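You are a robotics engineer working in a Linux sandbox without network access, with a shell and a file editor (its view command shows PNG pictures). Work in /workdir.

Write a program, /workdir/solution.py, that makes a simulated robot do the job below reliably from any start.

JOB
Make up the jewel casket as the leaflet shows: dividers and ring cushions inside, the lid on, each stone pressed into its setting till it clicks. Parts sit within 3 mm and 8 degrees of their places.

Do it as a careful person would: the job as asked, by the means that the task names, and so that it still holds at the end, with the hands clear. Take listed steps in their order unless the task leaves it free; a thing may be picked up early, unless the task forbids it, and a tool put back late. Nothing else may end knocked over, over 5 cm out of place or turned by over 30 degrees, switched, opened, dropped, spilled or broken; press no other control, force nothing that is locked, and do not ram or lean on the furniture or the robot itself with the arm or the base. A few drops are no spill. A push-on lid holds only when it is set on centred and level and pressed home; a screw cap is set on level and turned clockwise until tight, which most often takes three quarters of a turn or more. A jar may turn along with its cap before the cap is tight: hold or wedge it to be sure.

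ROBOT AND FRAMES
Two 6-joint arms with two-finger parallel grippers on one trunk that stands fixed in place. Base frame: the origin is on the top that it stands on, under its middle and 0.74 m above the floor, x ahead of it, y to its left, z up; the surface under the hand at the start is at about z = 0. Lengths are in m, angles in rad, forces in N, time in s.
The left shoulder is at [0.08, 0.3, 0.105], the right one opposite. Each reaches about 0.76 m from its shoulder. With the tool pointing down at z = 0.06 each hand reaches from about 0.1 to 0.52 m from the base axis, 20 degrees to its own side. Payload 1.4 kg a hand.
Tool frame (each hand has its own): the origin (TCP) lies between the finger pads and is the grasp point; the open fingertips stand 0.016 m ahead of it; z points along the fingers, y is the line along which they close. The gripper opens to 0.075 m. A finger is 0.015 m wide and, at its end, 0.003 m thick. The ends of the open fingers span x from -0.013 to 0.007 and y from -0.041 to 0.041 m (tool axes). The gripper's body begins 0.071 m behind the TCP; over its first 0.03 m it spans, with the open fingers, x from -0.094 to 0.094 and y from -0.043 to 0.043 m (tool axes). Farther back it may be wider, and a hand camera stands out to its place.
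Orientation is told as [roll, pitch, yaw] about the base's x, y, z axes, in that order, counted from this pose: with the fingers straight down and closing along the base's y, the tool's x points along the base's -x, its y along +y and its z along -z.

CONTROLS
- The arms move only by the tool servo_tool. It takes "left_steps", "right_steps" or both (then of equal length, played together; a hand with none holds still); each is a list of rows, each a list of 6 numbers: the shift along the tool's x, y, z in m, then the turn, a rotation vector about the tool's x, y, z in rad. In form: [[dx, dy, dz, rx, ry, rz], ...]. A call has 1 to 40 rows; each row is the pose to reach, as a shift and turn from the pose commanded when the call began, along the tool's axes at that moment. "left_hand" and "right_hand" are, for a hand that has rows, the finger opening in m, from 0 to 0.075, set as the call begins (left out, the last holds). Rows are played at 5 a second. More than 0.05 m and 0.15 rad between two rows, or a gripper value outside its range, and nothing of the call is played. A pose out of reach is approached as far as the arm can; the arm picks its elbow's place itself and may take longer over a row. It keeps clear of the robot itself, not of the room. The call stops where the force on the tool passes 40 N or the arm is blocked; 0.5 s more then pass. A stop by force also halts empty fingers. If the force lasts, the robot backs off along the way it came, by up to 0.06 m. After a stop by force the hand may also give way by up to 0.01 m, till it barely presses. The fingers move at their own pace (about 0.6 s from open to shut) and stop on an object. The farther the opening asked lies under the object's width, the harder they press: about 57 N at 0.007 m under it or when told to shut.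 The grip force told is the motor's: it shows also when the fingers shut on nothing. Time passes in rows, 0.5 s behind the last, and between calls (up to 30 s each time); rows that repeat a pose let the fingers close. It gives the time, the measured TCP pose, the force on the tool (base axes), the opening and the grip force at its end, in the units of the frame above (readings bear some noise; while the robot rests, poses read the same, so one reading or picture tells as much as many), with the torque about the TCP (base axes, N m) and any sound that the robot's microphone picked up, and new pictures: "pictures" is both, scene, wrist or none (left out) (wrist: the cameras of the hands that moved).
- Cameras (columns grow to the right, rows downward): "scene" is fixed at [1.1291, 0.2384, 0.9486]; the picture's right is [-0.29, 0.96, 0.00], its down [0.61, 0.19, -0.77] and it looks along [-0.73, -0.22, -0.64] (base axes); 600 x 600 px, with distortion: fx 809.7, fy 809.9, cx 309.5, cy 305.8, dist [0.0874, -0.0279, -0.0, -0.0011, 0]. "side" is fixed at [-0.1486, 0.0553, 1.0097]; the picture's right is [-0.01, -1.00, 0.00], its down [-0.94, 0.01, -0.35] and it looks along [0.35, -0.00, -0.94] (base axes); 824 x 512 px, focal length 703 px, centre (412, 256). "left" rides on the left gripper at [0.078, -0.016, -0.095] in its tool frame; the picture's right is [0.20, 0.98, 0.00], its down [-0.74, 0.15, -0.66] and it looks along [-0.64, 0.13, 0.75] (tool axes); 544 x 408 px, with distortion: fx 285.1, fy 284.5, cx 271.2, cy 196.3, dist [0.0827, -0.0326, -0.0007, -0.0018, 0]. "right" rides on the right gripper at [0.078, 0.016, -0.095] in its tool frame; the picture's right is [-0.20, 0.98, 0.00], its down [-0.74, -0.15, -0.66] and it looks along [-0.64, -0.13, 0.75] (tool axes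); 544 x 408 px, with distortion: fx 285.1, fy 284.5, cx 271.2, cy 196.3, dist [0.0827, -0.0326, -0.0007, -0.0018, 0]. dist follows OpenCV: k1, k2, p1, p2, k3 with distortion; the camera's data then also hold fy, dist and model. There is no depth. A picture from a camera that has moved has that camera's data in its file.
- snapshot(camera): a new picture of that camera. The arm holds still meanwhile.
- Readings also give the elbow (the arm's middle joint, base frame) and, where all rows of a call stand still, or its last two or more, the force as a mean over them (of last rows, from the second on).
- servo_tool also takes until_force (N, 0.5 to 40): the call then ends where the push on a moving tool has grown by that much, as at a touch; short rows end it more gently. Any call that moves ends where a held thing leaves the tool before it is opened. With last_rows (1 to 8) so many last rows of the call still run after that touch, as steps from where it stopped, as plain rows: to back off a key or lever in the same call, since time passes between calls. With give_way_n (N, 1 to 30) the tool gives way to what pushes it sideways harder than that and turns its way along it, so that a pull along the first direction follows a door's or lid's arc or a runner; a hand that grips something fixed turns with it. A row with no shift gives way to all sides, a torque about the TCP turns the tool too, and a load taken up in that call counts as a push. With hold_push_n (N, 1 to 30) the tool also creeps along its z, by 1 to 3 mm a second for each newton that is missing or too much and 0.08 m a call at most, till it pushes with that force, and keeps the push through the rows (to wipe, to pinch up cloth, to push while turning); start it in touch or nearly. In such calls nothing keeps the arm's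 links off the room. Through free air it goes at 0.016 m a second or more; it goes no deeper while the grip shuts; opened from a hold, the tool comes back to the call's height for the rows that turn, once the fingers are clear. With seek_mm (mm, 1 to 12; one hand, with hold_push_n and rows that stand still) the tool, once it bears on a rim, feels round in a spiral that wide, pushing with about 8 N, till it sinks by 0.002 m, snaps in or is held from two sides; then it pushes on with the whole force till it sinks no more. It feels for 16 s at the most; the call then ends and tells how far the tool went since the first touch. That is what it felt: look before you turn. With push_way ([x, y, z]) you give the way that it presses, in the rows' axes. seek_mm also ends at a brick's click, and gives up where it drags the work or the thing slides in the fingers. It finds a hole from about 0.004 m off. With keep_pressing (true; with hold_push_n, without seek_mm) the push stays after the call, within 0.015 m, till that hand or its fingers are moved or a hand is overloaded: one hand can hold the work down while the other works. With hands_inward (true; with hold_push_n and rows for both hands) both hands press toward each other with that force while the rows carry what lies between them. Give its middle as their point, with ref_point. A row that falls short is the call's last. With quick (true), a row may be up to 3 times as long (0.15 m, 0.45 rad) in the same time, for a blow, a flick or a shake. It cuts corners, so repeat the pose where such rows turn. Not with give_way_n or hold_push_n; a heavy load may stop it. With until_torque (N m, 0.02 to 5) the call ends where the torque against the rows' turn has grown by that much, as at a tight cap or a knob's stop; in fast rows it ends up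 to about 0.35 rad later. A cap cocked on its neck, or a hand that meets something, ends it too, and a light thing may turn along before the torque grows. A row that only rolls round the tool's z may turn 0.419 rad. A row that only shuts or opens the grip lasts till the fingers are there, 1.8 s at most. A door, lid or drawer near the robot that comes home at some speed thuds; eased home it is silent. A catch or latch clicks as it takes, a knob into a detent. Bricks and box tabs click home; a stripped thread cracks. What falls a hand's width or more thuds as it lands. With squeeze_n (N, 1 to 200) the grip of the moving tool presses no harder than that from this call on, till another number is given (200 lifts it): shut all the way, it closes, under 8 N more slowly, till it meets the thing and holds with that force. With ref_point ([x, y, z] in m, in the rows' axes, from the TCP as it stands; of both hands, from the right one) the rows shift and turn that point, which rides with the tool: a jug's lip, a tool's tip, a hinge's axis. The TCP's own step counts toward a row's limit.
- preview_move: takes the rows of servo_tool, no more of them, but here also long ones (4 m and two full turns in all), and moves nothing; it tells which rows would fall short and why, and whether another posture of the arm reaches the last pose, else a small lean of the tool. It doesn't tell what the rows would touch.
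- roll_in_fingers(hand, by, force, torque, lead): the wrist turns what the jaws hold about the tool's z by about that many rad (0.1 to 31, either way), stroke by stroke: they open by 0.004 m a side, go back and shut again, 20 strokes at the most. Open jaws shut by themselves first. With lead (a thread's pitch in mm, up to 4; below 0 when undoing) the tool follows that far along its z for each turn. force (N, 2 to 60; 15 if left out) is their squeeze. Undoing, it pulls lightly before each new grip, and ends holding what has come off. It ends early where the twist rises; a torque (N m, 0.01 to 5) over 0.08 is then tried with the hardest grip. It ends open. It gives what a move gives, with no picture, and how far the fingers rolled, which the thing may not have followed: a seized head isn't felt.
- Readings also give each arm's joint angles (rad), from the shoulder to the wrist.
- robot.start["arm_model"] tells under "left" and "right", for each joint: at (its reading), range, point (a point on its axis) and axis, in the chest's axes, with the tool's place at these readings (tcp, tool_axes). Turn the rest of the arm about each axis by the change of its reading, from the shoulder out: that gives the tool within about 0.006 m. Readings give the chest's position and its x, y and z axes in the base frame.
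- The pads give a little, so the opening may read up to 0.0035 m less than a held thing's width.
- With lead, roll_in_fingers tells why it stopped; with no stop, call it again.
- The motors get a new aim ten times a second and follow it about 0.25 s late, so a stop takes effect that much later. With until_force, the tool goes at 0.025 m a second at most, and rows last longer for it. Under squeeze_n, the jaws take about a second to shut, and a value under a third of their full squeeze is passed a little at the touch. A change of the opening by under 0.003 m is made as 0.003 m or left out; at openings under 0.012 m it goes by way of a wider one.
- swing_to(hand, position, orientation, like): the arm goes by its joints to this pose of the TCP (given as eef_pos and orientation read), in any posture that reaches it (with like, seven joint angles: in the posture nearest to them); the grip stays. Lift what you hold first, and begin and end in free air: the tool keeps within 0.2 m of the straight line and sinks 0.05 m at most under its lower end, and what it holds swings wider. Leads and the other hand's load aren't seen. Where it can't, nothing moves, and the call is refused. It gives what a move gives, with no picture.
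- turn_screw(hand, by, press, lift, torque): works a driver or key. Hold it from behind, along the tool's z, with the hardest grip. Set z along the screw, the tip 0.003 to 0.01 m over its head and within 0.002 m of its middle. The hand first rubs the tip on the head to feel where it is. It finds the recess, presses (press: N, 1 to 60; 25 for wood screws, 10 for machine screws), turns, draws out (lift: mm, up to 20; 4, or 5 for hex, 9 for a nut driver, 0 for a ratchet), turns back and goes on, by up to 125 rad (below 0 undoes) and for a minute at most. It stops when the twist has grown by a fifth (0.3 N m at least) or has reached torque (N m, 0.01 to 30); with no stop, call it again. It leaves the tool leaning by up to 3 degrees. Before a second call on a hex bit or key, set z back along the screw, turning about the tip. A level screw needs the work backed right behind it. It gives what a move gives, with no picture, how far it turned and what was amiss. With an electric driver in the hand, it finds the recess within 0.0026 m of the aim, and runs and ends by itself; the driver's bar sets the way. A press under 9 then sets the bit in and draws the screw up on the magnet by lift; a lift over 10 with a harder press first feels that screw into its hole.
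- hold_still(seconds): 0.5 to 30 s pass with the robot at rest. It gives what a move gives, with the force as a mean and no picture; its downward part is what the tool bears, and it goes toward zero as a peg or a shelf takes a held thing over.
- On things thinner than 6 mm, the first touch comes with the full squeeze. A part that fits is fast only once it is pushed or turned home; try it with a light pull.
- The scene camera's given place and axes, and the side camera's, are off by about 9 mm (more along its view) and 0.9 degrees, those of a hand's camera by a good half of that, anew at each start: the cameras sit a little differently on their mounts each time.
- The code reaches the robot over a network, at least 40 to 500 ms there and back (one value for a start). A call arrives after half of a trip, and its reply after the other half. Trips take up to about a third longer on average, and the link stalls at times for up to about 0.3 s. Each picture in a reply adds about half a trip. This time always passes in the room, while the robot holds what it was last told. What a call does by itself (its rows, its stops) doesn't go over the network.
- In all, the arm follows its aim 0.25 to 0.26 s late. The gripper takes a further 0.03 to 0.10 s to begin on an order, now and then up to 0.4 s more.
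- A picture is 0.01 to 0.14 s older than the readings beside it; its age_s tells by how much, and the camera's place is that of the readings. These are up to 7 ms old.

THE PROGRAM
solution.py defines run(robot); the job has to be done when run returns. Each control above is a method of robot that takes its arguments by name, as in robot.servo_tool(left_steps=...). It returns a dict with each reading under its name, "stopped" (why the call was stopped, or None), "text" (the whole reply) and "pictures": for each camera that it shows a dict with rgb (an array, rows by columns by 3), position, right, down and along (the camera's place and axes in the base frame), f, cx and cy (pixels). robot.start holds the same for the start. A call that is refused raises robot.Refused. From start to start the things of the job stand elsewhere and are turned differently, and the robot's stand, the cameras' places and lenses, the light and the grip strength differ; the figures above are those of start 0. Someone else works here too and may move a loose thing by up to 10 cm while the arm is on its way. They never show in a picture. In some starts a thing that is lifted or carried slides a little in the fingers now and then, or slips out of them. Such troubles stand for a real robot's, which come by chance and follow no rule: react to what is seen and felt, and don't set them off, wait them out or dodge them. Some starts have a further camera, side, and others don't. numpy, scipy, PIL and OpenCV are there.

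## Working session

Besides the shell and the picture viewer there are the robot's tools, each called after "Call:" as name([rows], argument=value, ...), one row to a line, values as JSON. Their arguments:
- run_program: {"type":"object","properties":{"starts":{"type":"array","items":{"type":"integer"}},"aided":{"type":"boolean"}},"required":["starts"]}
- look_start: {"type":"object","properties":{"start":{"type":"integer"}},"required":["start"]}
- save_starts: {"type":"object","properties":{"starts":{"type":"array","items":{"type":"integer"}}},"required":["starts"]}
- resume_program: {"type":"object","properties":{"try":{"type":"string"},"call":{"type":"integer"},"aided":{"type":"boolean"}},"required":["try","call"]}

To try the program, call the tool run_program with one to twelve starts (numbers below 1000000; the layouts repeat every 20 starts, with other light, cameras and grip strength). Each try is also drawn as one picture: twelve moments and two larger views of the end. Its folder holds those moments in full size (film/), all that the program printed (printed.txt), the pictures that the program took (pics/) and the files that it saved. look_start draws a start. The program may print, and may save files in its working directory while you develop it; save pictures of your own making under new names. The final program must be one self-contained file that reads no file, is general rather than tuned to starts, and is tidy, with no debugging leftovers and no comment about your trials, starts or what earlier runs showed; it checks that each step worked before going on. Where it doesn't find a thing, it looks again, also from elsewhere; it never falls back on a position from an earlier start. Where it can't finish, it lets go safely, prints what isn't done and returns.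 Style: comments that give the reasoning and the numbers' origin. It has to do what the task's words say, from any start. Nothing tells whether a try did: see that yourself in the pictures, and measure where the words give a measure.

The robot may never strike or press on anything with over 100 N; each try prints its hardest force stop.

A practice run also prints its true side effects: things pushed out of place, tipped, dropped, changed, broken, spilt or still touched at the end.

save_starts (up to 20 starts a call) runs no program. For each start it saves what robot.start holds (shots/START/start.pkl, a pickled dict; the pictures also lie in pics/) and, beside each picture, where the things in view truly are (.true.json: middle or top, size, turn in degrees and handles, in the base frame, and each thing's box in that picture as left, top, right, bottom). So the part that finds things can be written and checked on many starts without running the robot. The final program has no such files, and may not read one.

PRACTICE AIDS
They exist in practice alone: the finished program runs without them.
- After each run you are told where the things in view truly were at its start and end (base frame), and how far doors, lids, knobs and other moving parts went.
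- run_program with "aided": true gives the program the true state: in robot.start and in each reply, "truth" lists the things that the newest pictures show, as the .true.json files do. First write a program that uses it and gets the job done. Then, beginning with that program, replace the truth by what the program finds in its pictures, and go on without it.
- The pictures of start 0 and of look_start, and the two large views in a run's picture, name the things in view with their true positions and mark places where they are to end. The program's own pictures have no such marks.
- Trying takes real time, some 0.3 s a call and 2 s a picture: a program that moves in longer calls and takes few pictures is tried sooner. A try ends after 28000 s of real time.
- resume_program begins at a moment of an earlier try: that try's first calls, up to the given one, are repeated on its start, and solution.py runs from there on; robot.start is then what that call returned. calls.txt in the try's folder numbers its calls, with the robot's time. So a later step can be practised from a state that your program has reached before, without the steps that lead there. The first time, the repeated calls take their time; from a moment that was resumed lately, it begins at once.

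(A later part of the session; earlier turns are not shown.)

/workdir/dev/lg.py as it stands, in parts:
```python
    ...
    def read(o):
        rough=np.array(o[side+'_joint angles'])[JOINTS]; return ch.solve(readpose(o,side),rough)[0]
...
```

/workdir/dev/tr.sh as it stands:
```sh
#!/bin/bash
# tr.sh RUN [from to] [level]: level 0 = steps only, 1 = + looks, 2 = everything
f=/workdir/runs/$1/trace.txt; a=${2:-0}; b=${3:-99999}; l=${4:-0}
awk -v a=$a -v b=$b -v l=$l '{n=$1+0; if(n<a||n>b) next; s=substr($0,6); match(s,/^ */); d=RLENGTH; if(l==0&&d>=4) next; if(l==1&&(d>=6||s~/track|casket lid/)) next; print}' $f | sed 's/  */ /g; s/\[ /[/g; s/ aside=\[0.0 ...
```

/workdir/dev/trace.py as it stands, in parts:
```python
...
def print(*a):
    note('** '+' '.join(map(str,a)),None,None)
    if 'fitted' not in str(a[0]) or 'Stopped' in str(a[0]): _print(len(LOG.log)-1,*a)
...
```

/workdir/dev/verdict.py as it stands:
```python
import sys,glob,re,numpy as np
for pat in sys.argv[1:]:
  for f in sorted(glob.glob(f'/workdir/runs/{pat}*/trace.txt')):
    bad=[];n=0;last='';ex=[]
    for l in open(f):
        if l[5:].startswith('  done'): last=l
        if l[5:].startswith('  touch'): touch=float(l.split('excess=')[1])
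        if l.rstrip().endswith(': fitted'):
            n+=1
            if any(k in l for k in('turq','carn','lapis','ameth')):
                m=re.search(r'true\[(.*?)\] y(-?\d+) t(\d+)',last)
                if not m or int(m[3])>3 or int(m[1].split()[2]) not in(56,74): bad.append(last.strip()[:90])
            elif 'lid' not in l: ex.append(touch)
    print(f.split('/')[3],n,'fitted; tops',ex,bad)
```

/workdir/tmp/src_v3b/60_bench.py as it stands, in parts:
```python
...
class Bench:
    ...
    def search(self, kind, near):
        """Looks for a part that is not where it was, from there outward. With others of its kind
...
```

Call:
run_program(starts=[280,281,282,283,284,285,286,288,289,290], aided=true)

```text
start 280: the program ran to its end; ended at 1889 s after 1213 calls; force stops 0; side effects: none; picture: runs/059_start280/film.png
truly, at the start (base frame, m): long divider middle [0.18, 0.202, 0.023], turned -90.0 degrees; short divider middle [0.275, 0.137, 0.023], turned 0.0 degrees; short divider middle [0.275, 0.192, 0.023], turned 0.0 degrees; ring cushion middle [0.319, 0.34, 0.01], turned 5.0 degrees; ring cushion middle [0.373, 0.263, 0.022], turned 162.0 degrees; casket lid middle [0.317, -0.148, 0.027], turned 165.0 degrees; round turquoise stone middle [0.171, -0.193, 0.019], turned -165.0 degrees; round turquoise stone middle [0.12, 0.004, 0.007], turned -2.0 degrees; round turquoise stone middle [0.334, 0.015, 0.019], turned -134.0 degrees; round turquoise stone middle [0.39, -0.327, 0.007], turned 124.0 degrees; oval carnelian stone middle [0.116, -0.094, 0.007], turned 39.0 degrees; oval carnelian stone middle [0.164, -0.317, 0.007], turned 158.0 degrees; square lapis stone middle [0.252, -0.278, 0.019], turned -131.0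 degrees; square lapis stone middle [0.357, -0.276, 0.019], turned -128.0 degrees; round amethyst stone middle [0.431, -0.275, 0.008], turned -115.0 degrees; casket leaflet middle [0.511, 0.033, 0.133], turned -90.0 degrees
truly, at the end (base frame, m): long divider middle [0.265, 0.002, 0.027], turned -90.0 degrees; short divider middle [0.265, 0.024, 0.027], turned 0.0 degrees; short divider middle [0.265, -0.02, 0.027], turned 0.0 degrees; ring cushion middle [0.245, 0.002, 0.026], turned 89.0 degrees; ring cushion middle [0.285, 0.002, 0.026], turned 90.0 degrees; casket lid middle [0.265, 0.001, 0.055], turned 90.0 degrees; round turquoise stone middle [0.236, -0.049, 0.056], turned -135.0 degrees; round turquoise stone middle [0.294, 0.051, 0.056], turned 27.0 degrees; round turquoise stone middle [0.294, -0.049, 0.056], turned 171.0 degrees; round turquoise stone middle [0.236, 0.051, 0.056], turned -164.0 degrees; oval carnelian stone middle [0.235, 0.001, 0.056], turned -88.0 degrees; oval carnelian stone middle [0.295, 0.001, 0.056], turned 88.0 degrees; square lapis stone middle [0.265, 0.037, 0.056], turned -90.0 degrees; square lapis stone middle [0.265, -0.035, 0.056], turned -90.0 degrees; round amethyst stone middle [0.265, 0.001, 0.074], turned -52.0 degrees; casket body middle [0.265, 0.002, 0.029], turned -90.0 degrees
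601 turquoise: it has not clicked into its setting
979 carnelian: it slipped out of the fingers
988 carnelian: it is no longer where it was
calls 1214 pics 140 cpu 212

start 281: the program ran to its end; ended at 1226 s after 976 calls; force stops 0; side effects: none; picture: runs/059_start281/film.png
truly, at the start (base frame, m): long divider middle [0.23, 0.102, 0.023], turned -90.0 degrees; short divider middle [0.325, 0.037, 0.023], turned 0.0 degrees; short divider middle [0.325, 0.092, 0.023], turned 0.0 degrees; ring cushion middle [0.248, 0.209, 0.022], turned 103.0 degrees; ring cushion middle [0.299, 0.134, 0.022], turned -121.0 degrees; casket lid middle [0.377, -0.273, 0.027], turned -90.0 degrees; round turquoise stone middle [0.247, -0.084, 0.019], turned -97.0 degrees; round turquoise stone middle [0.24, -0.032, 0.019], turned 163.0 degrees; round turquoise stone middle [0.246, -0.38, 0.019], turned -165.0 degrees; round turquoise stone middle [0.295, -0.283, 0.019], turned 122.0 degrees; oval carnelian stone middle [0.163, -0.336, 0.007], turned -80.0 degrees; oval carnelian stone middle [0.209, -0.396, 0.019], turned -52.0 degrees; square lapis stone middle [0.298, -0.193, 0.019], turned -177.0 degrees; square lapis stone middle [0.404, -0.365, 0.019], turned 179.0 degrees; round amethyst stone middle [0.299, -0.237, 0.019], turned 136.0 degrees; casket leaflet middle [0.572, -0.146, 0.133], turned -93.0 degrees
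truly, at the end (base frame, m): long divider middle [0.315, -0.098, 0.027], turned -90.0 degrees; short divider middle [0.315, -0.121, 0.027], turned 0.0 degrees; short divider middle [0.314, -0.076, 0.027], turned 0.0 degrees; ring cushion middle [0.335, -0.099, 0.026], turned 90.0 degrees; ring cushion middle [0.295, -0.098, 0.026], turned 90.0 degrees; casket lid middle [0.315, -0.099, 0.055], turned -90.0 degrees; round turquoise stone middle [0.285, -0.049, 0.056], turned -122.0 degrees; round turquoise stone middle [0.344, -0.148, 0.056], turned -90.0 degrees; round turquoise stone middle [0.343, -0.048, 0.056], turned -78.0 degrees; round turquoise stone middle [0.286, -0.149, 0.056], turned 155.0 degrees; oval carnelian stone middle [0.285, -0.099, 0.056], turned 89.0 degrees; oval carnelian stone middle [0.345, -0.098, 0.056], turned 88.0 degrees; square lapis stone middle [0.315, -0.135, 0.056], turned -180.0 degrees; square lapis stone middle [0.315, -0.063, 0.056], turned -90.0 degrees; round amethyst stone middle [0.315, -0.099, 0.074], turned -133.0 degrees; casket body middle [0.315, -0.098, 0.029], turned -90.0 degrees
830 lapis: it is no longer where it was
calls 977 pics 116 cpu 147

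start 282: the program ran to its end; ended at 1396 s after 1022 calls; force stops 0; side effects: none; picture: runs/059_start282/film.png
truly, at the start (base frame, m): long divider middle [0.23, 0.202, 0.023], turned -90.0 degrees; short divider middle [0.325, 0.137, 0.023], turned 0.0 degrees; short divider middle [0.325, 0.192, 0.023], turned 0.0 degrees; ring cushion middle [0.45, 0.314, 0.018], turned 87.0 degrees; ring cushion middle [0.266, 0.325, 0.018], turned 162.0 degrees; casket lid middle [0.377, -0.173, 0.027], turned -90.0 degrees; round turquoise stone middle [0.193, -0.241, 0.019], turned -16.0 degrees; round turquoise stone middle [0.146, -0.176, 0.007], turned -80.0 degrees; round turquoise stone middle [0.342, 0.094, 0.019], turned 124.0 degrees; round turquoise stone middle [0.388, -0.069, 0.019], turned -176.0 degrees; oval carnelian stone middle [0.22, -0.049, 0.019], turned 149.0 degrees; oval carnelian stone middle [0.25, -0.335, 0.007], turned 60.0 degrees; square lapis stone middle [0.308, -0.147, 0.019], turned 89.0 degrees; square lapis stone middle [0.405, -0.283, 0.019], turned -161.0 degrees; round amethyst stone middle [0.49, -0.281, 0.007], turned 177.0 degrees; casket body middle [0.315, 0.002, 0.029], turned -90.0 degrees
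truly, at the end (base frame, m): long divider middle [0.315, 0.002, 0.027], turned -90.0 degrees; short divider middle [0.315, 0.024, 0.027], turned 0.0 degrees; short divider middle [0.315, -0.02, 0.027], turned 0.0 degrees; ring cushion middle [0.335, 0.002, 0.026], turned 90.0 degrees; ring cushion middle [0.295, 0.002, 0.026], turned 90.0 degrees; casket lid middle [0.315, 0.002, 0.055], turned -90.0 degrees; round turquoise stone middle [0.286, 0.052, 0.056], turned 36.0 degrees; round turquoise stone middle [0.344, -0.048, 0.056], turned 13.0 degrees; round turquoise stone middle [0.344, 0.052, 0.056], turned -115.0 degrees; round turquoise stone middle [0.286, -0.048, 0.056], turned -145.0 degrees; oval carnelian stone middle [0.285, 0.002, 0.056], turned 92.0 degrees; oval carnelian stone middle [0.345, 0.002, 0.056], turned 90.0 degrees; square lapis stone middle [0.315, -0.034, 0.056], turned 180.0 degrees; square lapis stone middle [0.315, 0.038, 0.056], turned -90.0 degrees; round amethyst stone middle [0.315, 0.002, 0.074], turned 114.0 degrees; nail brush middle [0.462, 0.7, 0.177], turned -90.0 degrees
304 cushion: it is no longer where it was
calls 1023 pics 119 cpu 137

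start 283: the program ran to its end; ended at 1113 s after 919 calls; force stops 0; side effects: none; picture: runs/059_start283/film.png
truly, at the start (base frame, m): long divider middle [0.23, 0.152, 0.023], turned -90.0 degrees; short divider middle [0.325, 0.087, 0.023], turned 0.0 degrees; short divider middle [0.325, 0.142, 0.023], turned 0.0 degrees; ring cushion middle [0.439, 0.223, 0.022], turned -42.0 degrees; ring cushion middle [0.271, 0.278, 0.016], turned -174.0 degrees; casket lid middle [0.377, -0.223, 0.027], turned -90.0 degrees; round turquoise stone middle [0.206, -0.039, 0.019], turned 0.0 degrees; round turquoise stone middle [0.227, 0.02, 0.019], turned -95.0 degrees; round turquoise stone middle [0.389, 0.008, 0.019], turned 5.0 degrees; round turquoise stone middle [0.234, -0.357, 0.019], turned -155.0 degrees; oval carnelian stone middle [0.157, -0.253, 0.007], turned 166.0 degrees; oval carnelian stone middle [0.314, -0.336, 0.019], turned 61.0 degrees; square lapis stone middle [0.346, -0.322, 0.019], turned 99.0 degrees; square lapis stone middle [0.388, -0.074, 0.019], turned 119.0 degrees; round amethyst stone middle [0.413, -0.334, 0.019], turned -156.0 degrees; casket body middle [0.315, -0.048, 0.029], turned -90.0 degrees
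truly, at the end (base frame, m): long divider middle [0.315, -0.048, 0.027], turned -90.0 degrees; short divider middle [0.315, -0.07, 0.027], turned 180.0 degrees; ring cushion middle [0.294, -0.048, 0.026], turned -90.0 degrees; ring cushion middle [0.336, -0.047, 0.026], turned 91.0 degrees; casket lid middle [0.315, -0.049, 0.055], turned -90.0 degrees; round turquoise stone middle [0.286, -0.098, 0.056], turned 116.0 degrees; round turquoise stone middle [0.286, 0.002, 0.056], turned 55.0 degrees; round turquoise stone middle [0.344, -0.099, 0.056], turned 62.0 degrees; round turquoise stone middle [0.344, 0.001, 0.056], turned -39.0 degrees; oval carnelian stone middle [0.285, -0.048, 0.056], turned -93.0 degrees; oval carnelian stone middle [0.345, -0.049, 0.056], turned -92.0 degrees; square lapis stone middle [0.315, -0.013, 0.056], turned 89.0 degrees; square lapis stone middle [0.315, -0.085, 0.056], turned 180.0 degrees; round amethyst stone middle [0.315, -0.049, 0.074], turned -123.0 degrees; casket body middle [0.315, -0.048, 0.029], turned -90.0 degrees; casket board middle [0.315, -0.048, 0.011], turned -90.0 degrees
calls 920 pics 107 cpu 108

start 284: the program ran to its end; ended at 1782 s after 1106 calls; force stops 0; side effects: none; picture: runs/059_start284/film.png
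truly, at the start (base frame, m): long divider middle [0.23, 0.202, 0.023], turned -90.0 degrees; short divider middle [0.325, 0.137, 0.023], turned 0.0 degrees; short divider middle [0.325, 0.192, 0.023], turned 0.0 degrees; ring cushion middle [0.395, 0.253, 0.022], turned 27.0 degrees; ring cushion middle [0.176, 0.27, 0.018], turned -106.0 degrees; casket lid middle [0.377, -0.173, 0.027], turned -90.0 degrees; round turquoise stone middle [0.146, -0.203, 0.007], turned -80.0 degrees; round turquoise stone middle [0.234, -0.025, 0.019], turned 53.0 degrees; round turquoise stone middle [0.266, -0.132, 0.019], turned -113.0 degrees; round turquoise stone middle [0.259, -0.324, 0.007], turned 69.0 degrees; oval carnelian stone middle [0.2, 0.053, 0.019], turned 51.0 degrees; oval carnelian stone middle [0.396, -0.327, 0.007], turned -69.0 degrees; square lapis stone middle [0.301, -0.324, 0.007], turned 124.0 degrees; square lapis stone middle [0.348, -0.337, 0.007], turned 5.0 degrees; round amethyst stone middle [0.445, -0.315, 0.007], turned -147.0 degrees; casket body middle [0.315, 0.002, 0.029], turned -90.0 degrees
truly, at the end (base frame, m): long divider middle [0.315, 0.002, 0.027], turned -90.0 degrees; short divider middle [0.315, 0.024, 0.027], turned 0.0 degrees; short divider middle [0.315, -0.02, 0.027], turned 0.0 degrees; ring cushion middle [0.294, 0.001, 0.026], turned 91.0 degrees; ring cushion middle [0.334, 0.003, 0.026], turned 90.0 degrees; casket lid middle [0.315, 0.003, 0.055], turned -90.0 degrees; round turquoise stone middle [0.286, -0.047, 0.056], turned -19.0 degrees; round turquoise stone middle [0.344, -0.047, 0.056], turned -176.0 degrees; round turquoise stone middle [0.344, 0.053, 0.056], turned 58.0 degrees; round turquoise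 stone middle [0.286, 0.053, 0.056], turned -91.0 degrees; oval carnelian stone middle [0.285, 0.003, 0.056], turned 91.0 degrees; oval carnelian stone middle [0.345, 0.003, 0.056], turned -91.0 degrees; square lapis stone middle [0.315, -0.033, 0.056], turned -90.0 degrees; square lapis stone middle [0.315, 0.039, 0.056], turned -180.0 degrees; round amethyst stone middle [0.315, 0.003, 0.074], turned -83.0 degrees; casket body middle [0.315, 0.002, 0.029], turned -90.0 degrees
calls 1107 pics 130 cpu 180

start 285: the program ran to its end; ended at 1391 s after 1050 calls; force stops 0; side effects: none; picture: runs/059_start285/film.png
truly, at the start (base frame, m): long divider middle [0.18, 0.102, 0.023], turned -90.0 degrees; short divider middle [0.275, 0.037, 0.023], turned 0.0 degrees; short divider middle [0.275, 0.092, 0.023], turned 0.0 degrees; ring cushion middle [0.384, 0.226, 0.018], turned -50.0 degrees; ring cushion middle [0.222, 0.201, 0.022], turned -115.0 degrees; casket lid middle [0.384, -0.433, 0.023], turned 16.0 degrees; round turquoise stone middle [0.144, 0.02, 0.019], turned -163.0 degrees; round turquoise stone middle [0.126, -0.355, 0.007], turned 74.0 degrees; round turquoise stone middle [0.258, -0.323, 0.019], turned 68.0 degrees; round turquoise stone middle [0.187, -0.422, 0.007], turned -169.0 degrees; oval carnelian stone middle [0.126, -0.133, 0.007], turned 105.0 degrees; oval carnelian stone middle [0.245, -0.39, 0.019], turned -122.0 degrees; square lapis stone middle [0.338, -0.073, 0.019], turned -174.0 degrees; square lapis stone middle [0.213, -0.378, 0.019], turned -83.0 degrees; round amethyst stone middle [0.156, -0.424, 0.007], turned -47.0 degrees; casket leaflet middle [0.523, -0.064, 0.133], turned -90.0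 degrees
truly, at the end (base frame, m): long divider middle [0.265, -0.098, 0.027], turned -90.0 degrees; short divider middle [0.265, -0.12, 0.027], turned 0.0 degrees; ring cushion middle [0.286, -0.097, 0.026], turned -90.0 degrees; ring cushion middle [0.245, -0.098, 0.026], turned 90.0 degrees; casket lid middle [0.264, -0.098, 0.055], turned 90.0 degrees; round turquoise stone middle [0.235, -0.048, 0.056], turned 95.0 degrees; round turquoise stone middle [0.236, -0.148, 0.056], turned -151.0 degrees; round turquoise stone middle [0.294, -0.148, 0.056], turned 105.0 degrees; round turquoise stone middle [0.293, -0.048, 0.056], turned -136.0 degrees; oval carnelian stone middle [0.234, -0.098, 0.056], turned 91.0 degrees; oval carnelian stone middle [0.294, -0.098, 0.056], turned 89.0 degrees; square lapis stone middle [0.265, -0.134, 0.056], turned -90.0 degrees; square lapis stone middle [0.264, -0.062, 0.056], turned 90.0 degrees; round amethyst stone middle [0.264, -0.098, 0.074], turned 45.0 degrees; nail brush middle [0.412, 0.6, 0.177], turned -90.0 degrees; casket body middle [0.265, -0.098, 0.029], turned -90.0 degrees
calls 1051 pics 118 cpu 140

start 286: the program ran to its end; ended at 1182 s after 978 calls; force stops 0; side effects: none; picture: runs/059_start286/film.png
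truly, at the start (base frame, m): long divider middle [0.23, 0.202, 0.023], turned -90.0 degrees; short divider middle [0.325, 0.137, 0.023], turned 0.0 degrees; short divider middle [0.325, 0.192, 0.023], turned 0.0 degrees; ring cushion middle [0.287, 0.299, 0.022], turned 76.0 degrees; ring cushion middle [0.377, 0.3, 0.022], turned -102.0 degrees; casket lid middle [0.377, -0.173, 0.027], turned -90.0 degrees; round turquoise stone middle [0.149, 0.218, 0.007], turned 20.0 degrees; round turquoise stone middle [0.163, -0.253, 0.007], turned -24.0 degrees; round turquoise stone middle [0.39, 0.046, 0.019], turned 7.0 degrees; round turquoise stone middle [0.393, -0.323, 0.007], turned 61.0 degrees; oval carnelian stone middle [0.178, -0.091, 0.007], turned -61.0 degrees; oval carnelian stone middle [0.343, -0.331, 0.007], turned 52.0 degrees; square lapis stone middle [0.28, -0.123, 0.019], turned -90.0 degrees; square lapis stone middle [0.412, -0.272, 0.019], turned -129.0 degrees; round amethyst stone middle [0.326, -0.294, 0.019], turned -108.0 degrees; casket leaflet middle [0.555, 0.042, 0.133], turned -91.0 degrees
truly, at the end (base frame, m): long divider middle [0.315, 0.002, 0.027], turned -90.0 degrees; short divider middle [0.315, 0.024, 0.027], turned 0.0 degrees; short divider middle [0.315, -0.02, 0.027], turned 0.0 degrees; ring cushion middle [0.294, 0.003, 0.026], turned 88.0 degrees; ring cushion middle [0.334, 0.003, 0.026], turned -90.0 degrees; casket lid middle [0.314, 0.002, 0.055], turned -90.0 degrees; round turquoise stone middle [0.286, 0.052, 0.056], turned -136.0 degrees; round turquoise stone middle [0.285, -0.048, 0.056], turned 13.0 degrees; round turquoise stone middle [0.344, 0.052, 0.056], turned 67.0 degrees; round turquoise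 stone middle [0.343, -0.048, 0.056], turned -168.0 degrees; oval carnelian stone middle [0.284, 0.002, 0.056], turned 89.0 degrees; oval carnelian stone middle [0.344, 0.002, 0.056], turned 88.0 degrees; square lapis stone middle [0.314, -0.034, 0.056], turned 0.0 degrees; square lapis stone middle [0.315, 0.038, 0.056], turned -1.0 degrees; round amethyst stone middle [0.314, 0.002, 0.074], turned -166.0 degrees; nail brush middle [0.462, 0.7, 0.177], turned -90.0 degrees
calls 979 pics 115 cpu 129

start 288: the program ran to its end; ended at 1417 s after 1188 calls; force stops 1, the hardest at 63 N; side effects: none; picture: runs/059_start288/film.png
truly, at the start (base frame, m): long divider middle [0.23, 0.202, 0.023], turned -90.0 degrees; short divider middle [0.325, 0.137, 0.023], turned 0.0 degrees; short divider middle [0.325, 0.192, 0.023], turned 0.0 degrees; ring cushion middle [0.283, 0.297, 0.022], turned 31.0 degrees; ring cushion middle [0.353, 0.3, 0.022], turned 93.0 degrees; casket lid middle [0.377, -0.173, 0.027], turned -90.0 degrees; round turquoise stone middle [0.213, -0.19, 0.019], turned 117.0 degrees; round turquoise stone middle [0.16, -0.093, 0.007], turned 94.0 degrees; round turquoise stone middle [0.301, -0.231, 0.019], turned -77.0 degrees; round turquoise stone middle [0.26, -0.317, 0.007], turned -73.0 degrees; oval carnelian stone middle [0.153, 0.018, 0.007], turned 72.0 degrees; oval carnelian stone middle [0.314, -0.28, 0.019], turned -54.0 degrees; square lapis stone middle [0.291, -0.093, 0.019], turned 88.0 degrees; square lapis stone middle [0.421, -0.27, 0.019], turned -89.0 degrees; round amethyst stone middle [0.407, -0.303, 0.019], turned 167.0 degrees; casket body middle [0.315, 0.002, 0.029], turned -90.0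 degrees
truly, at the end (base frame, m): long divider middle [0.314, 0.003, 0.027], turned -90.0 degrees; short divider middle [0.314, 0.025, 0.027], turned 0.0 degrees; short divider middle [0.314, -0.019, 0.027], turned 0.0 degrees; ring cushion middle [0.294, 0.003, 0.026], turned 90.0 degrees; ring cushion middle [0.335, 0.003, 0.026], turned 90.0 degrees; casket lid middle [0.314, 0.003, 0.055], turned -90.0 degrees; round turquoise stone middle [0.285, -0.047, 0.056], turned 148.0 degrees; round turquoise stone middle [0.343, 0.053, 0.056], turned -99.0 degrees; round turquoise stone middle [0.343, -0.047, 0.056], turned -52.0 degrees; round turquoise stone middle [0.285, 0.053, 0.056], turned -105.0 degrees; oval carnelian stone middle [0.284, 0.003, 0.056], turned 90.0 degrees; oval carnelian stone middle [0.344, 0.003, 0.056], turned 92.0 degrees; square lapis stone middle [0.314, 0.039, 0.056], turned 180.0 degrees; square lapis stone middle [0.314, -0.033, 0.056], turned 180.0 degrees; round amethyst stone middle [0.314, 0.003, 0.074], turned 43.0 degrees; casket body middle [0.314, 0.003, 0.029], turned -90.0 degrees
354 cushion: it is no longer where it was
584 turquoise: the left arm was stopped in row 2 (left hand): the force on the tool passed its limit at 63 N (the readings are from after the stop); the commanded pose is now the measured one
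730 turquoise: it has not clicked into its setting
calls 1189 pics 132 cpu 177

start 289: the program ran to its end; ended at 1243 s after 947 calls; force stops 0; side effects: none; picture: runs/059_start289/film.png
truly, at the start (base frame, m): long divider middle [0.18, 0.152, 0.023], turned -90.0 degrees; short divider middle [0.275, 0.087, 0.023], turned 0.0 degrees; short divider middle [0.275, 0.142, 0.023], turned 0.0 degrees; ring cushion middle [0.246, 0.242, 0.022], turned 136.0 degrees; ring cushion middle [0.354, 0.189, 0.022], turned -47.0 degrees; casket lid middle [0.309, -0.203, 0.027], turned 96.0 degrees; round turquoise stone middle [0.124, -0.056, 0.007], turned -70.0 degrees; round turquoise stone middle [0.183, -0.225, 0.019], turned 2.0 degrees; round turquoise stone middle [0.23, -0.269, 0.019], turned -74.0 degrees; round turquoise stone middle [0.217, -0.377, 0.007], turned -56.0 degrees; oval carnelian stone middle [0.17, -0.044, 0.019], turned -10.0 degrees; oval carnelian stone middle [0.172, -0.384, 0.007], turned -48.0 degrees; square lapis stone middle [0.277, 0.059, 0.019], turned 140.0 degrees; square lapis stone middle [0.274, -0.325, 0.019], turned 142.0 degrees; round amethyst stone middle [0.38, -0.41, 0.007], turned 72.0 degrees; casket leaflet middle [0.527, -0.048, 0.133], turned -87.0 degrees
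truly, at the end (base frame, m): long divider middle [0.265, -0.048, 0.027], turned -90.0 degrees; short divider middle [0.265, -0.026, 0.027], turned 180.0 degrees; short divider middle [0.265, -0.07, 0.027], turned 180.0 degrees; ring cushion middle [0.285, -0.049, 0.026], turned 90.0 degrees; ring cushion middle [0.245, -0.048, 0.026], turned -90.0 degrees; casket lid middle [0.265, -0.048, 0.055], turned 90.0 degrees; round turquoise stone middle [0.294, -0.098, 0.056], turned 36.0 degrees; round turquoise stone middle [0.236, -0.098, 0.056], turned 176.0 degrees; round turquoise stone middle [0.236, 0.002, 0.056], turned -50.0 degrees; round turquoise stone middle [0.294, 0.002, 0.056], turned 86.0 degrees; oval carnelian stone middle [0.295, -0.048, 0.056], turned 88.0 degrees; oval carnelian stone middle [0.235, -0.048, 0.056], turned 88.0 degrees; square lapis stone middle [0.265, -0.012, 0.056], turned 0.0 degrees; square lapis stone middle [0.265, -0.084, 0.056], turned 180.0 degrees; casket body middle [0.265, -0.048, 0.029], turned -90.0 degrees; casket board middle [0.265, -0.048, 0.011], turned -90.0 degrees
290 cushion: it is no longer where it was
calls 948 pics 114 cpu 143

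start 290: the program ran to its end; ended at 1440 s after 1147 calls; force stops 0; side effects: none; picture: runs/059_start290/film.png
truly, at the start (base frame, m): long divider middle [0.23, 0.102, 0.023], turned -90.0 degrees; short divider middle [0.325, 0.037, 0.023], turned 0.0 degrees; short divider middle [0.325, 0.092, 0.023], turned 0.0 degrees; ring cushion middle [0.372, 0.206, 0.022], turned 174.0 degrees; ring cushion middle [0.452, 0.149, 0.018], turned -12.0 degrees; casket lid middle [0.377, -0.273, 0.027], turned -90.0 degrees; round turquoise stone middle [0.228, 0.001, 0.019], turned 140.0 degrees; round turquoise stone middle [0.147, -0.268, 0.007], turned 180.0 degrees; round turquoise stone middle [0.287, -0.427, 0.007], turned -132.0 degrees; round turquoise stone middle [0.329, -0.447, 0.007], turned 180.0 degrees; oval carnelian stone middle [0.168, -0.185, 0.007], turned 48.0 degrees; oval carnelian stone middle [0.41, -0.434, 0.007], turned -143.0 degrees; square lapis stone middle [0.389, 0.011, 0.019], turned 85.0 degrees; square lapis stone middle [0.284, -0.194, 0.019], turned -135.0 degrees; round amethyst stone middle [0.468, -0.388, 0.008], turned 161.0 degrees; casket body middle [0.315, -0.098, 0.029], turned -90.0 degrees
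truly, at the end (base frame, m): long divider middle [0.314, -0.098, 0.027], turned -90.0 degrees; short divider middle [0.314, -0.076, 0.027], turned 0.0 degrees; short divider middle [0.314, -0.121, 0.027], turned 0.0 degrees; ring cushion middle [0.294, -0.098, 0.026], turned -90.0 degrees; ring cushion middle [0.335, -0.099, 0.026], turned 89.0 degrees; casket lid middle [0.314, -0.099, 0.055], turned -90.0 degrees; round turquoise stone middle [0.343, -0.149, 0.056], turned -61.0 degrees; round turquoise stone middle [0.285, -0.149, 0.056], turned -57.0 degrees; round turquoise stone middle [0.343, -0.049, 0.056], turned -46.0 degrees; round turquoise stone middle [0.285, -0.049, 0.056], turned 121.0 degrees; oval carnelian stone middle [0.284, -0.099, 0.056], turned 87.0 degrees; oval carnelian stone middle [0.344, -0.099, 0.056], turned 87.0 degrees; square lapis stone middle [0.314, -0.063, 0.056], turned 180.0 degrees; square lapis stone middle [0.314, -0.135, 0.056], turned 0.0 degrees; round amethyst stone middle [0.314, -0.099, 0.074], turned 121.0 degrees; casket body middle [0.314, -0.098, 0.029], turned -90.0 degrees
142 short divider: it slipped out of the fingers
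calls 1148 pics 135 cpu 170
```

```bash
cd /workdir; python3 dev/verdict.py 059 2>&1 | tail -15; bash dev/tr.sh 059_start288 555 600 2 | cut -c1-200 | grep -v "track\|casket lid" | tail -50; bash dev/tr.sh 059_start289 900 950 0 | cut -c1-200
```

```text
059_start280 15 fitted; tops [-1.2, -0.9, -1.1, -1.9, -1.1] []
059_start281 15 fitted; tops [-0.5, -0.1, -0.1, -1.7, -2.9] []
059_start282 15 fitted; tops [-1.5, -1.7, -1.1, -1.8, -2.2] []
059_start283 15 fitted; tops [-2.0, -1.1, -1.3, -2.1, -0.9] []
059_start284 15 fitted; tops [-1.7, -1.7, -1.4, -1.9, -2.6] []
059_start285 15 fitted; tops [-1.1, -1.0, -0.8, -1.1, -1.1] []
059_start286 15 fitted; tops [-2.0, -1.8, -2.0, -1.9, -2.4] []
059_start288 15 fitted; tops [-1.7, -1.8, -1.7, -2.3, -2.2] []
059_start289 15 fitted; tops [-0.4, -0.0, -0.4, -0.7, -0.8] []
059_start290 15 fitted; tops [-1.2, -0.6, -0.9, -0.6, -1.1] []
 555 press l d[-0.2 0.4 1.4] r[0.2 0.1 -0.0] F[-0.9 0.2 4.0] force=3 heard=
 556 press l d[-0.9 0.3 0.1] r[-0.1 0.0 -0.1] F[0.9 -1.8 10.6] force=8 heard=
 557 press l d[-1.3 0.2 -0.5] r[-0.1 0.3 -0.1] F[0.0 -0.1 13.8] force=13 heard=
 558 press l d[-1.5 0.6 -1.3] r[0.4 0.8 -0.0] F[-0.1 0.7 17.6] force=18 heard=
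 559 press l d[-3.1 0.5 -3.3] r[0.4 0.8 -0.1] F[0.3 -0.5 22.2] force=23 heard=
 560 press l d[-3.6 1.7 -5.2] r[0.4 0.8 0.2] F[0.9 0.1 24.9] force=28 heard=
 561 press l d[-3.7 1.5 -7.5] r[0.7 1.2 0.1] F[0.7 -0.9 27.5] force=33 heard=
 561 no click l d[-3.7 1.5 -7.5] r[0.7 1.2 0.1] at[25 52 70]
 565 done est[29.1 51.1 55.6] y90 t0 true[26 51 58] y32 t64 miss=2.4
 570 lower l d[0.1 0.2 12.6] r[-0.2 -0.2 0.4] F[0.9 -0.1 0.8] sunk=2.1
 571 lower l d[0.2 -0.8 10.7] r[-0.4 -0.2 0.1] F[-1.4 1.3 -0.2] sunk=1.9
 572 lower l d[0.3 -0.3 8.3] r[-0.0 0.1 0.1] F[-2.7 2.3 -0.4] sunk=2.4
 573 lower l d[0.1 -0.9 6.7] r[-0.1 0.1 -0.0] F[-0.8 0.5 -1.1] sunk=1.6
 574 lower l d[1.1 -1.6 5.9] r[-0.5 -0.1 0.0] F[-0.3 -0.7 1.1] sunk=0.7
 575 lower l d[1.1 -1.1 5.6] r[-0.5 -0.4 -0.3] F[0.9 -1.4 1.0] sunk=0.4
 576 lower l d[0.3 -1.2 5.5] r[-0.2 -0.4 -0.1] F[-1.9 2.1 2.3] sunk=0.1
 577 lower l d[-0.0 -1.0 4.9] r[-0.1 -0.1 -0.2] F[-0.7 0.9 3.7] sunk=0.6
 578 lower l d[0.3 -0.7 5.0] r[0.0 -0.0 -0.0] F[-2.0 1.7 3.8] sunk=-0.1
 578 touch l d[0.3 -0.7 -0.0] r[0.0 -0.0 -0.0] at[29 50 77] across=0.87 excess=-0.0
 579 press l d[-0.1 -0.8 0.1] r[0.1 0.2 -0.0] F[-2.1 1.1 2.0] force=3 heard=
 580 press l d[-0.9 -1.5 -0.8] r[0.1 0.4 0.1] F[-1.0 0.5 7.5] force=8 heard=
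 581 press l d[-1.3 -0.7 -1.8] r[-0.2 0.3 0.0] F[-0.3 0.3 12.3] force=13 heard=
 582 press l d[-1.3 -0.8 -2.1] r[0.1 0.5 -0.2] F[0.6 -0.6 18.1] force=18 heard=
 583 press l d[-2.2 -0.2 -3.6] r[0.3 0.7 -0.0] F[0.2 -0.1 20.5] force=23 heard=
 584 !! stopped=stopped in row 2 (left hand): the force on the tool passed its limit at 63 N (the readings are from after the stop); the commanded pose is now the measured one heard=None
 584 ** turquoise: the left arm was stopped in row 2 (left hand): the force on the tool passed its limit at 63 N (the readings are from after the stop); the commanded pose is now the measure
 588 gap want=13.0 before=12.9 now=12.8
 589 take kind=turquoise at=[26.6 50.7 55.6]
 589 pick l d[2.2 -7.5 11.6] r[0.2 0.9 -0.6] at[29 43 110] est[26.6 50.7 55.6] y90 t0 true[26 51 58] y32 t64 score=4.0 lean=0 gap=30.0
 595 locate kind=turquoise planes=[35] cost=12 margin=5 tilt=0
 595 pick l d[0.1 1.3 -2.3] r[-0.4 -34.2 0.6] at[27 53 100] est[26.9 51.5 59.0] y30 t0 true[28 51 57] y19 t0 score=3.93 lean=0 gap=30.0
 600 mount side=left share=0.88 at=[74.7 -23.4 -92.3]
 600 locate kind=turquoise planes=[35, 36] cost=52 margin=1 tilt=31
 600 pick l d[1.9 2.6 2.6] r[-8.6 11.6 -9.7] at[28 51 104] est[28.3 51.2 58.0] y23 t31 true[28 51 57] y19 t0 score=3.96 lean=18 gap=30.0
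 903 pick r d[1.6 -0.2 -1.3] r[0.3 -34.3 -0.9] at[117 -362 49] est[115.5 -361.7 7.1] y-7 t0 true[115 -362 7] y72 t0 score=3.93 lean=0 gap=32.0
 908 pick r d[-0.5 -0.7 -0.4] r[-0.1 0.5 -1.3] at[115 -362 50] est[115.3 -361.7 7.0] y-6 t0 true[115 -362 7] y72 t0 score=4.3 lean=0 gap=32.0
 917 closed r d[-0.2 -0.1 -0.0] r[0.1 0.0 0.0] at[115 -362 20] gap=14.3 width=16.0
 919 hold est[115.5 -361.6 7.1] y-6 t0 true[115 -362 7] y72 t0 slid=None gap=14.3
 920 put r d[113.7 -361.8 -50.2] r[-0.1 0.4 -95.2] at[114 -362 37] seat=0
 925 hold est[0.4 0.4 103.9] y90 t0 true[0 0 104] y168 t1 slid=None gap=14.3
 928 hold est[0.1 0.7 89.4] y90 t0 true[0 0 89] y168 t1 slid=None gap=14.3
 938 !! heard=snap
 938 in r d[-0.5 1.0 -1.1] r[0.2 0.2 -0.0] at[0 1 86]
 944 done est[-0.0 -0.5 74.0] y90 t0 true[0 0 74] y168 t0 miss=0.2
 944 ** amethyst: fitted
```

View /workdir/runs/059_start289/film.png

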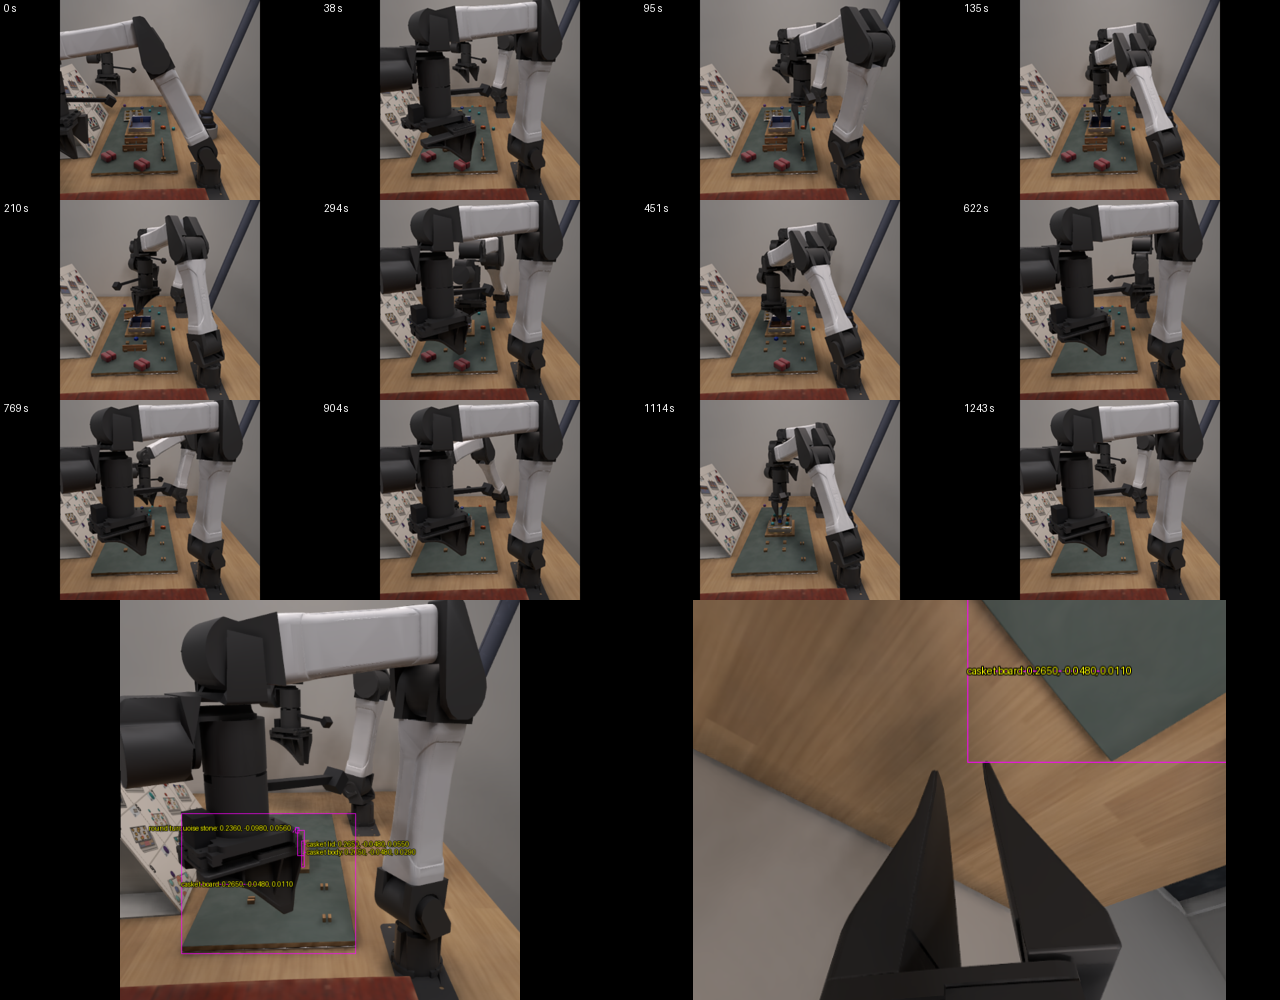

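```bash
cd /workdir && bash dev/tr.sh 059_start288 505 556 2 | cut -c1-170 | grep -v "track\|casket lid\|gap want" | tail -38; cat > tmp/presses.py <<'EOF'
import glob,re
for f in sorted(glob.glob('runs/0[345]*/trace.txt')):
    L=open(f).read().splitlines()
    for i,l in enumerate(L):
        if ' touch ' in l and i+1<len(L) and ' press ' in L[i+1]:
            done=[x for x in L[max(0,i-40):i] if ' done ' in x]
            t=re.search(r'true\[(.*?)\] y\S+ t(\d+) miss=(\S+)',done[-1]) if done else None
            ps=[];j=i+1;snap=False
            while j<len(L) and (' press ' in L[j] or '!!' in L[j]):
                m=re.search(r' d\[(.*?)\]',L[j])
                if m: v=[float(x) for x in m[1].split()]; ps.append('%.0f/%.0f'%((v[0]**2+v[1]**2)**.5,v[2]))
                if 'snap' in L[j]: snap=True
                if 'passed its limit' in L[j]: ps.append('STOP'+re.search(r'at (\d+) N',L[j])[1])
                j+=1
            print(f.split('/')[1],l.split()[0],'z',t and t[1].split()[-1],'tilt',t and t[2],'miss',t and t[3],'ex',re.search(r'excess=(\S+)',l)[1],'SNAP' if snap else '-',' '.join(ps))
EOF
python3 tmp/presses.py
```

```text
 505 lower l d[0.0 0.6 0.8] r[0.1 0.0 0.1] F[0.5 -0.7 0.2] sunk=2.0
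 506 lower l d[0.3 0.2 0.6] r[-0.0 -0.0 0.1] F[-0.6 0.3 0.4] sunk=0.2
 507 lower l d[0.3 0.2 0.7] r[-0.0 -0.0 0.1] F[0.5 -0.5 -0.2] sunk=-0.1
 509 closed l d[0.2 0.2 0.6] r[-0.1 0.0 0.0] at[-154 -94 21] gap=12.6 width=14.0
 511 hold est[-152.9 -93.8 7.3] y-3 t0 true[-155 -95 7] y94 t0 slid=None gap=12.6
 512 put l d[-181.7 -142.7 -34.6] r[-0.0 0.6 -174.9] at[-153 -93 35] seat=2
 518 hold est[29.3 49.8 87.3] y172 t0 true[31 51 88] y-92 t1 slid=None gap=12.6
 521 hold est[29.5 49.7 72.4] y172 t0 true[31 51 74] y-91 t1 slid=None gap=12.6
 522 lower l d[0.5 -0.0 13.9] r[-0.1 -0.0 0.1] F[0.2 0.7 0.4] sunk=1.2
 523 lower l d[-0.5 0.6 11.4] r[0.0 0.1 0.1] F[0.3 -0.9 0.7] sunk=2.5
 524 lower l d[0.2 0.8 9.6] r[0.2 -0.2 0.1] F[0.7 -0.5 0.9] sunk=1.8
 525 lower l d[0.5 0.7 7.6] r[0.1 -0.2 0.1] F[-0.5 0.6 0.7] sunk=2.0
 526 lower l d[0.5 -0.0 4.7] r[0.1 -0.1 -0.1] F[0.1 1.1 -0.5] sunk=2.9
 527 lower l d[-0.5 -0.6 1.3] r[-0.0 0.1 -0.1] F[-0.1 -0.7 2.0] sunk=3.4
 528 lower l d[-0.1 -0.1 1.4] r[-0.1 -0.1 0.1] F[0.9 -1.7 1.0] sunk=-0.1
 529 lower l d[-0.1 -0.0 1.3] r[-0.1 -0.1 0.1] F[-0.3 -0.5 1.5] sunk=-0.0
 530 lower l d[-0.4 -0.2 1.2] r[-0.1 0.0 0.1] F[-0.8 0.1 1.8] sunk=0.2
 531 press l d[-0.7 -0.4 2.0] r[-0.2 -0.0 0.1] F[1.1 -1.0 4.8] force=3 heard=
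 532 press l d[-0.9 -0.0 1.2] r[0.1 0.4 -0.1] F[-1.1 0.5 9.6] force=8 heard=
 533 press l d[-1.1 0.2 0.6] r[0.0 0.4 -0.1] F[-2.8 0.4 13.6] force=13 heard=
 534 press l d[-1.3 0.2 -0.1] r[0.2 0.4 -0.1] F[-0.4 -2.0 19.3] force=18 heard=
 535 press l d[-2.6 1.5 -2.5] r[0.3 0.6 -0.1] F[-1.3 -1.9 23.6] force=23 heard=
 535 no click l d[-2.6 1.5 -2.5] r[0.3 0.6 -0.1] at[26 52 67]
 535 in l d[-2.6 1.5 -2.5] r[0.3 0.6 -0.1] at[26 52 67]
 541 done est[29.2 50.9 55.8] y90 t0 true[26 51 58] y32 t64 miss=2.5
 546 lower l d[-0.3 0.1 12.8] r[-0.1 0.0 0.0] F[1.3 -0.2 1.1] sunk=4.3
 547 lower l d[-0.0 -0.5 12.6] r[-0.2 -0.0 -0.0] F[-2.5 1.9 -0.4] sunk=0.3
 548 lower l d[0.2 -0.0 11.0] r[0.2 0.1 0.1] F[-0.2 -0.2 -0.2] sunk=1.5
 549 lower l d[0.0 0.5 8.7] r[0.3 0.2 0.0] F[1.4 -2.5 1.4] sunk=2.3
 550 lower l d[1.0 0.3 6.8] r[0.1 -0.2 0.1] F[0.5 -1.7 2.9] sunk=1.9
 551 lower l d[1.0 -0.6 6.7] r[-0.7 -0.6 0.0] F[1.2 -2.4 2.4] sunk=0.2
 552 lower l d[0.1 0.6 6.9] r[0.2 -0.0 -0.0] F[-0.7 0.7 0.2] sunk=-0.2
 553 lower l d[-0.2 0.1 6.4] r[-0.1 -0.0 -0.0] F[1.3 -1.6 4.1] sunk=0.3
 554 lower l d[-0.4 0.2 6.3] r[0.0 0.1 -0.1] F[-1.4 0.7 4.1] sunk=0.1
 554 touch l d[-0.4 0.2 1.3] r[0.0 0.1 -0.1] at[28 51 79] across=0.87 excess=1.3
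 555 press l d[-0.2 0.4 1.4] r[0.2 0.1 -0.0] F[-0.9 0.2 4.0] force=3 heard=
 556 press l d[-0.9 0.3 0.1] r[-0.1 0.0 -0.1] F[0.9 -1.8 10.6] force=8 heard=
034_start40 584 z 57 tilt 0 miss 0.5 ex 0.4 SNAP 0/0 0/0 1/-0 1/-1
034_start46 628 z 57 tilt 0 miss 0.7 ex 0.6 SNAP 0/1 0/0 1/-1
034_start50 1014 z 57 tilt 0 miss 0.3 ex 0.4 SNAP 0/1 1/-0 1/-2
037_start212 147 z 58 tilt 24 miss 0.4 ex 1.7 - 0/2 1/1 1/0 1/-0 0/-1 1/-3 1/-6
037_start212 174 z 58 tilt 24 miss 0.4 ex 1.9 - 0/2 0/2 1/0 1/-0 1/-1 2/-2 2/-5
037_start212 263 z 57 tilt 0 miss 0.1 ex -0.0 SNAP 0/0 1/-0 0/-1 1/-3
037_start212 348 z 57 tilt 0 miss 1.3 ex 1.0 SNAP 0/1 1/0 1/-0 1/-2
037_start212 423 z 58 tilt 21 miss 0.9 ex 1.1 - 1/1 1/0 1/-0 1/-1 2/-2 3/-4 3/-7
037_start212 444 z 58 tilt 20 miss 1.4 ex 1.1 - 0/1 0/1 1/-0 1/-1 2/-2 3/-4 3/-8
037_start212 1011 z 58 tilt 15 miss 2.2 ex 2.0 - 0/2 0/1 1/0 2/-0 2/-1 2/-3 3/-6
037_start212 1033 z 58 tilt 14 miss 2.4 ex 2.6 - 0/3 0/2 0/1 1/0 1/-0 1/-2 2/-6
037_start212 1189 z 58 tilt 22 miss 1.9 ex 2.0 - 0/2 1/1 1/1 1/-0 1/-1 1/-2 2/-5
037_start212 1211 z 58 tilt 20 miss 1.9 ex 2.0 - 0/2 1/1 1/0 1/0 1/-1 1/-2 2/-6
037_start212 1299 z 57 tilt 0 miss 0.6 ex -0.0 SNAP 0/0 0/-1 0/-1 0/-2
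037_start212 1488 z 75 tilt 0 miss 0.3 ex 0.6 SNAP 0/0 1/-0 1/-1 3/-3
039_start220 587 z 56 tilt 178 miss 1.3 ex -0.8 - 0/-1 1/-1 0/-2 0/-2 1/-2 1/-2 1/-4
039_start220 612 z 56 tilt 180 miss 1.1 ex -0.7 - 1/-0 1/-1 1/-2 1/-2 2/-2 2/-2 0/-4
039_start220 726 z 58 tilt 48 miss 3.1 ex 2.3 - 2/2 5/1 4/1 4/1 4/-0 2/-4 2/-5
039_start220 749 z 57 tilt 0 miss 0.2 ex 0.6 SNAP 0/1 0/0 1/-1
039_start220 1439 z 57 tilt 0 miss 0.5 ex 0.6 SNAP 0/1 0/0 1/-1
040_start226 615 z 58 tilt 71 miss 2.6 ex 0.5 - 1/0 1/-1 1/-1 2/-2 2/-2 3/-2 3/-5
040_start226 639 z 56 tilt 90 miss 0.6 ex -0.3 - 0/-0 1/-0 1/-1 1/-1 1/-2 2/-3 2/-5
040_start226 1533 z 57 tilt 0 miss 0.5 ex 0.8 SNAP 0/1 1/-0 1/-1 1/-3
040_start228 587 z 58 tilt 60 miss 3.1 ex 1.7 - 1/2 2/1 1/0 2/-0 2/-2 3/-7 3/-7
040_start228 609 z 58 tilt 60 miss 2.9 ex 1.9 - 0/2 1/1 1/0 1/0 3/-2 4/-6 3/-7
040_start228 960 z 57 tilt 0 miss 0.4 ex 0.6 SNAP 0/1 0/0 1/-1 2/-2
040_start234 494 z 57 tilt 0 miss 1.3 ex 0.6 SNAP 0/1 1/-0 1/-1
040_start234 896 z 57 tilt 0 miss 0.7 ex 1.0 SNAP 0/1 0/0 0/-0 0/-1
059_start280 567 z 56 tilt 133 miss 0.3 ex 1.8 - 3/2 2/1 2/1 2/1 1/-1 2/-4 1/-4
059_start280 590 z 56 tilt 133 miss 0.6 ex 1.7 - 1/2 1/2 1/1 1/1 1/0 3/-4 3/-5
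059_start281 765 z 57 tilt 0 miss 0.6 ex 1.6 SNAP 0/2 0/1 0/-0
059_start285 613 z 57 tilt 0 miss 1.1 ex 0.3 SNAP 0/0 0/-0 0/-0 1/-1
059_start288 554 z 58 tilt 64 miss 2.5 ex 1.3 - 0/1 1/0 1/-0 2/-1 3/-3 4/-5 4/-8
059_start288 578 z 58 tilt 64 miss 2.4 ex -0.0 - 1/0 2/-1 1/-2 2/-2 2/-4 STOP63
059_start288 694 z 58 tilt 22 miss 0.5 ex 1.3 - 1/1 1/0 1/0 1/-0 1/-1 1/-2 0/-6
059_start288 719 z 58 tilt 21 miss 0.3 ex 1.2 - 0/1 0/1 0/0 0/-0 0/-1 0/-1 1/-4
059_start289 703 z 57 tilt 0 miss 1.2 ex 0.3 SNAP 1/0 1/0 1/-1 2/-2
059_start290 814 z 57 tilt 0 miss 1.4 ex 1.0 SNAP 0/1 0/0 1/-1
```

```bash
cd /workdir && cat > tmp/clicks.py <<'EOF'
import glob,re,collections
import numpy as np
tot=collections.Counter(); drift=collections.defaultdict(list); per={}
for f in sorted(glob.glob('runs/0[2345]*/trace.txt')):
    L=[l for l in open(f).read().splitlines() if ' press ' in l or ' touch ' in l or ' no click' in l]
    seq=[];top=False;c=collections.Counter()
    for l in L:
        if ' touch ' in l: top=True; seq=[]; continue
        if ' no click' in l: tot[('top' if top else 'hand','none')]+=1; top=False; seq=[]; continue
        m=re.search(r'force=(\d+) heard=(.*)',l)
        if not m: continue
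        v=np.array([float(x) for x in re.search(r' d\[(.*?)\]',l)[1].split()]); F=float(re.search(r'F\[(.*?)\]',l)[1].split()[2])
        if int(m[1])==3: seq=[]
        if m[2].rfind('snap')>m[2].rfind('pop'):
            tot[('top' if top else 'hand',int(m[1]))]+=1; c[int(m[1])]+=1
            if len(seq)>1: drift['top' if top else 'hand'].append(max(np.hypot(*(s-seq[0])[:2]) for s in seq))
            top=False
        seq.append(v)
    if c: per[f.split('/')[1]]=dict(sorted(c.items()))
print(sorted(tot.items(),key=str))
for k,v in drift.items(): print(k,len(v),np.percentile(v,[50,90,99,100]).round(1))
print({k:v for k,v in per.items() if max(v)>=23})
print(collections.Counter(max(v,key=v.get) for v in per.values()))
EOF
python3 tmp/clicks.py
```

```text
[(('hand', 'none'), 95), (('hand', 13), 155), (('hand', 18), 244), (('hand', 23), 11), (('hand', 3), 3), (('hand', 8), 8), (('top', 'none'), 33), (('top', 13), 32), (('top', 18), 42)]
top 74 [0.6 1.3 2.2 2.2]
hand 410 [0.6 1.1 1.6 2.4]
{'020_start9': {3: 1, 8: 1, 13: 2, 18: 3, 23: 1}, '022_start54': {13: 3, 18: 5, 23: 1}, '022_start58': {13: 2, 18: 6, 23: 1}, '023_start42': {13: 2, 18: 6, 23: 1}, '024_start52': {13: 1, 18: 5, 23: 1}, '037_start212': {13: 1, 18: 7, 23: 1}, '039_start223': {13: 3, 18: 5, 23: 1}, '041_start221': {13: 2, 18: 4, 23: 1}, '059_start282': {8: 1, 13: 1, 18: 6, 23: 1}, '059_start283': {13: 1, 18: 6, 23: 1}, '059_start288': {13: 3, 18: 5, 23: 1}}
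Counter({18: 43, 13: 15})
```

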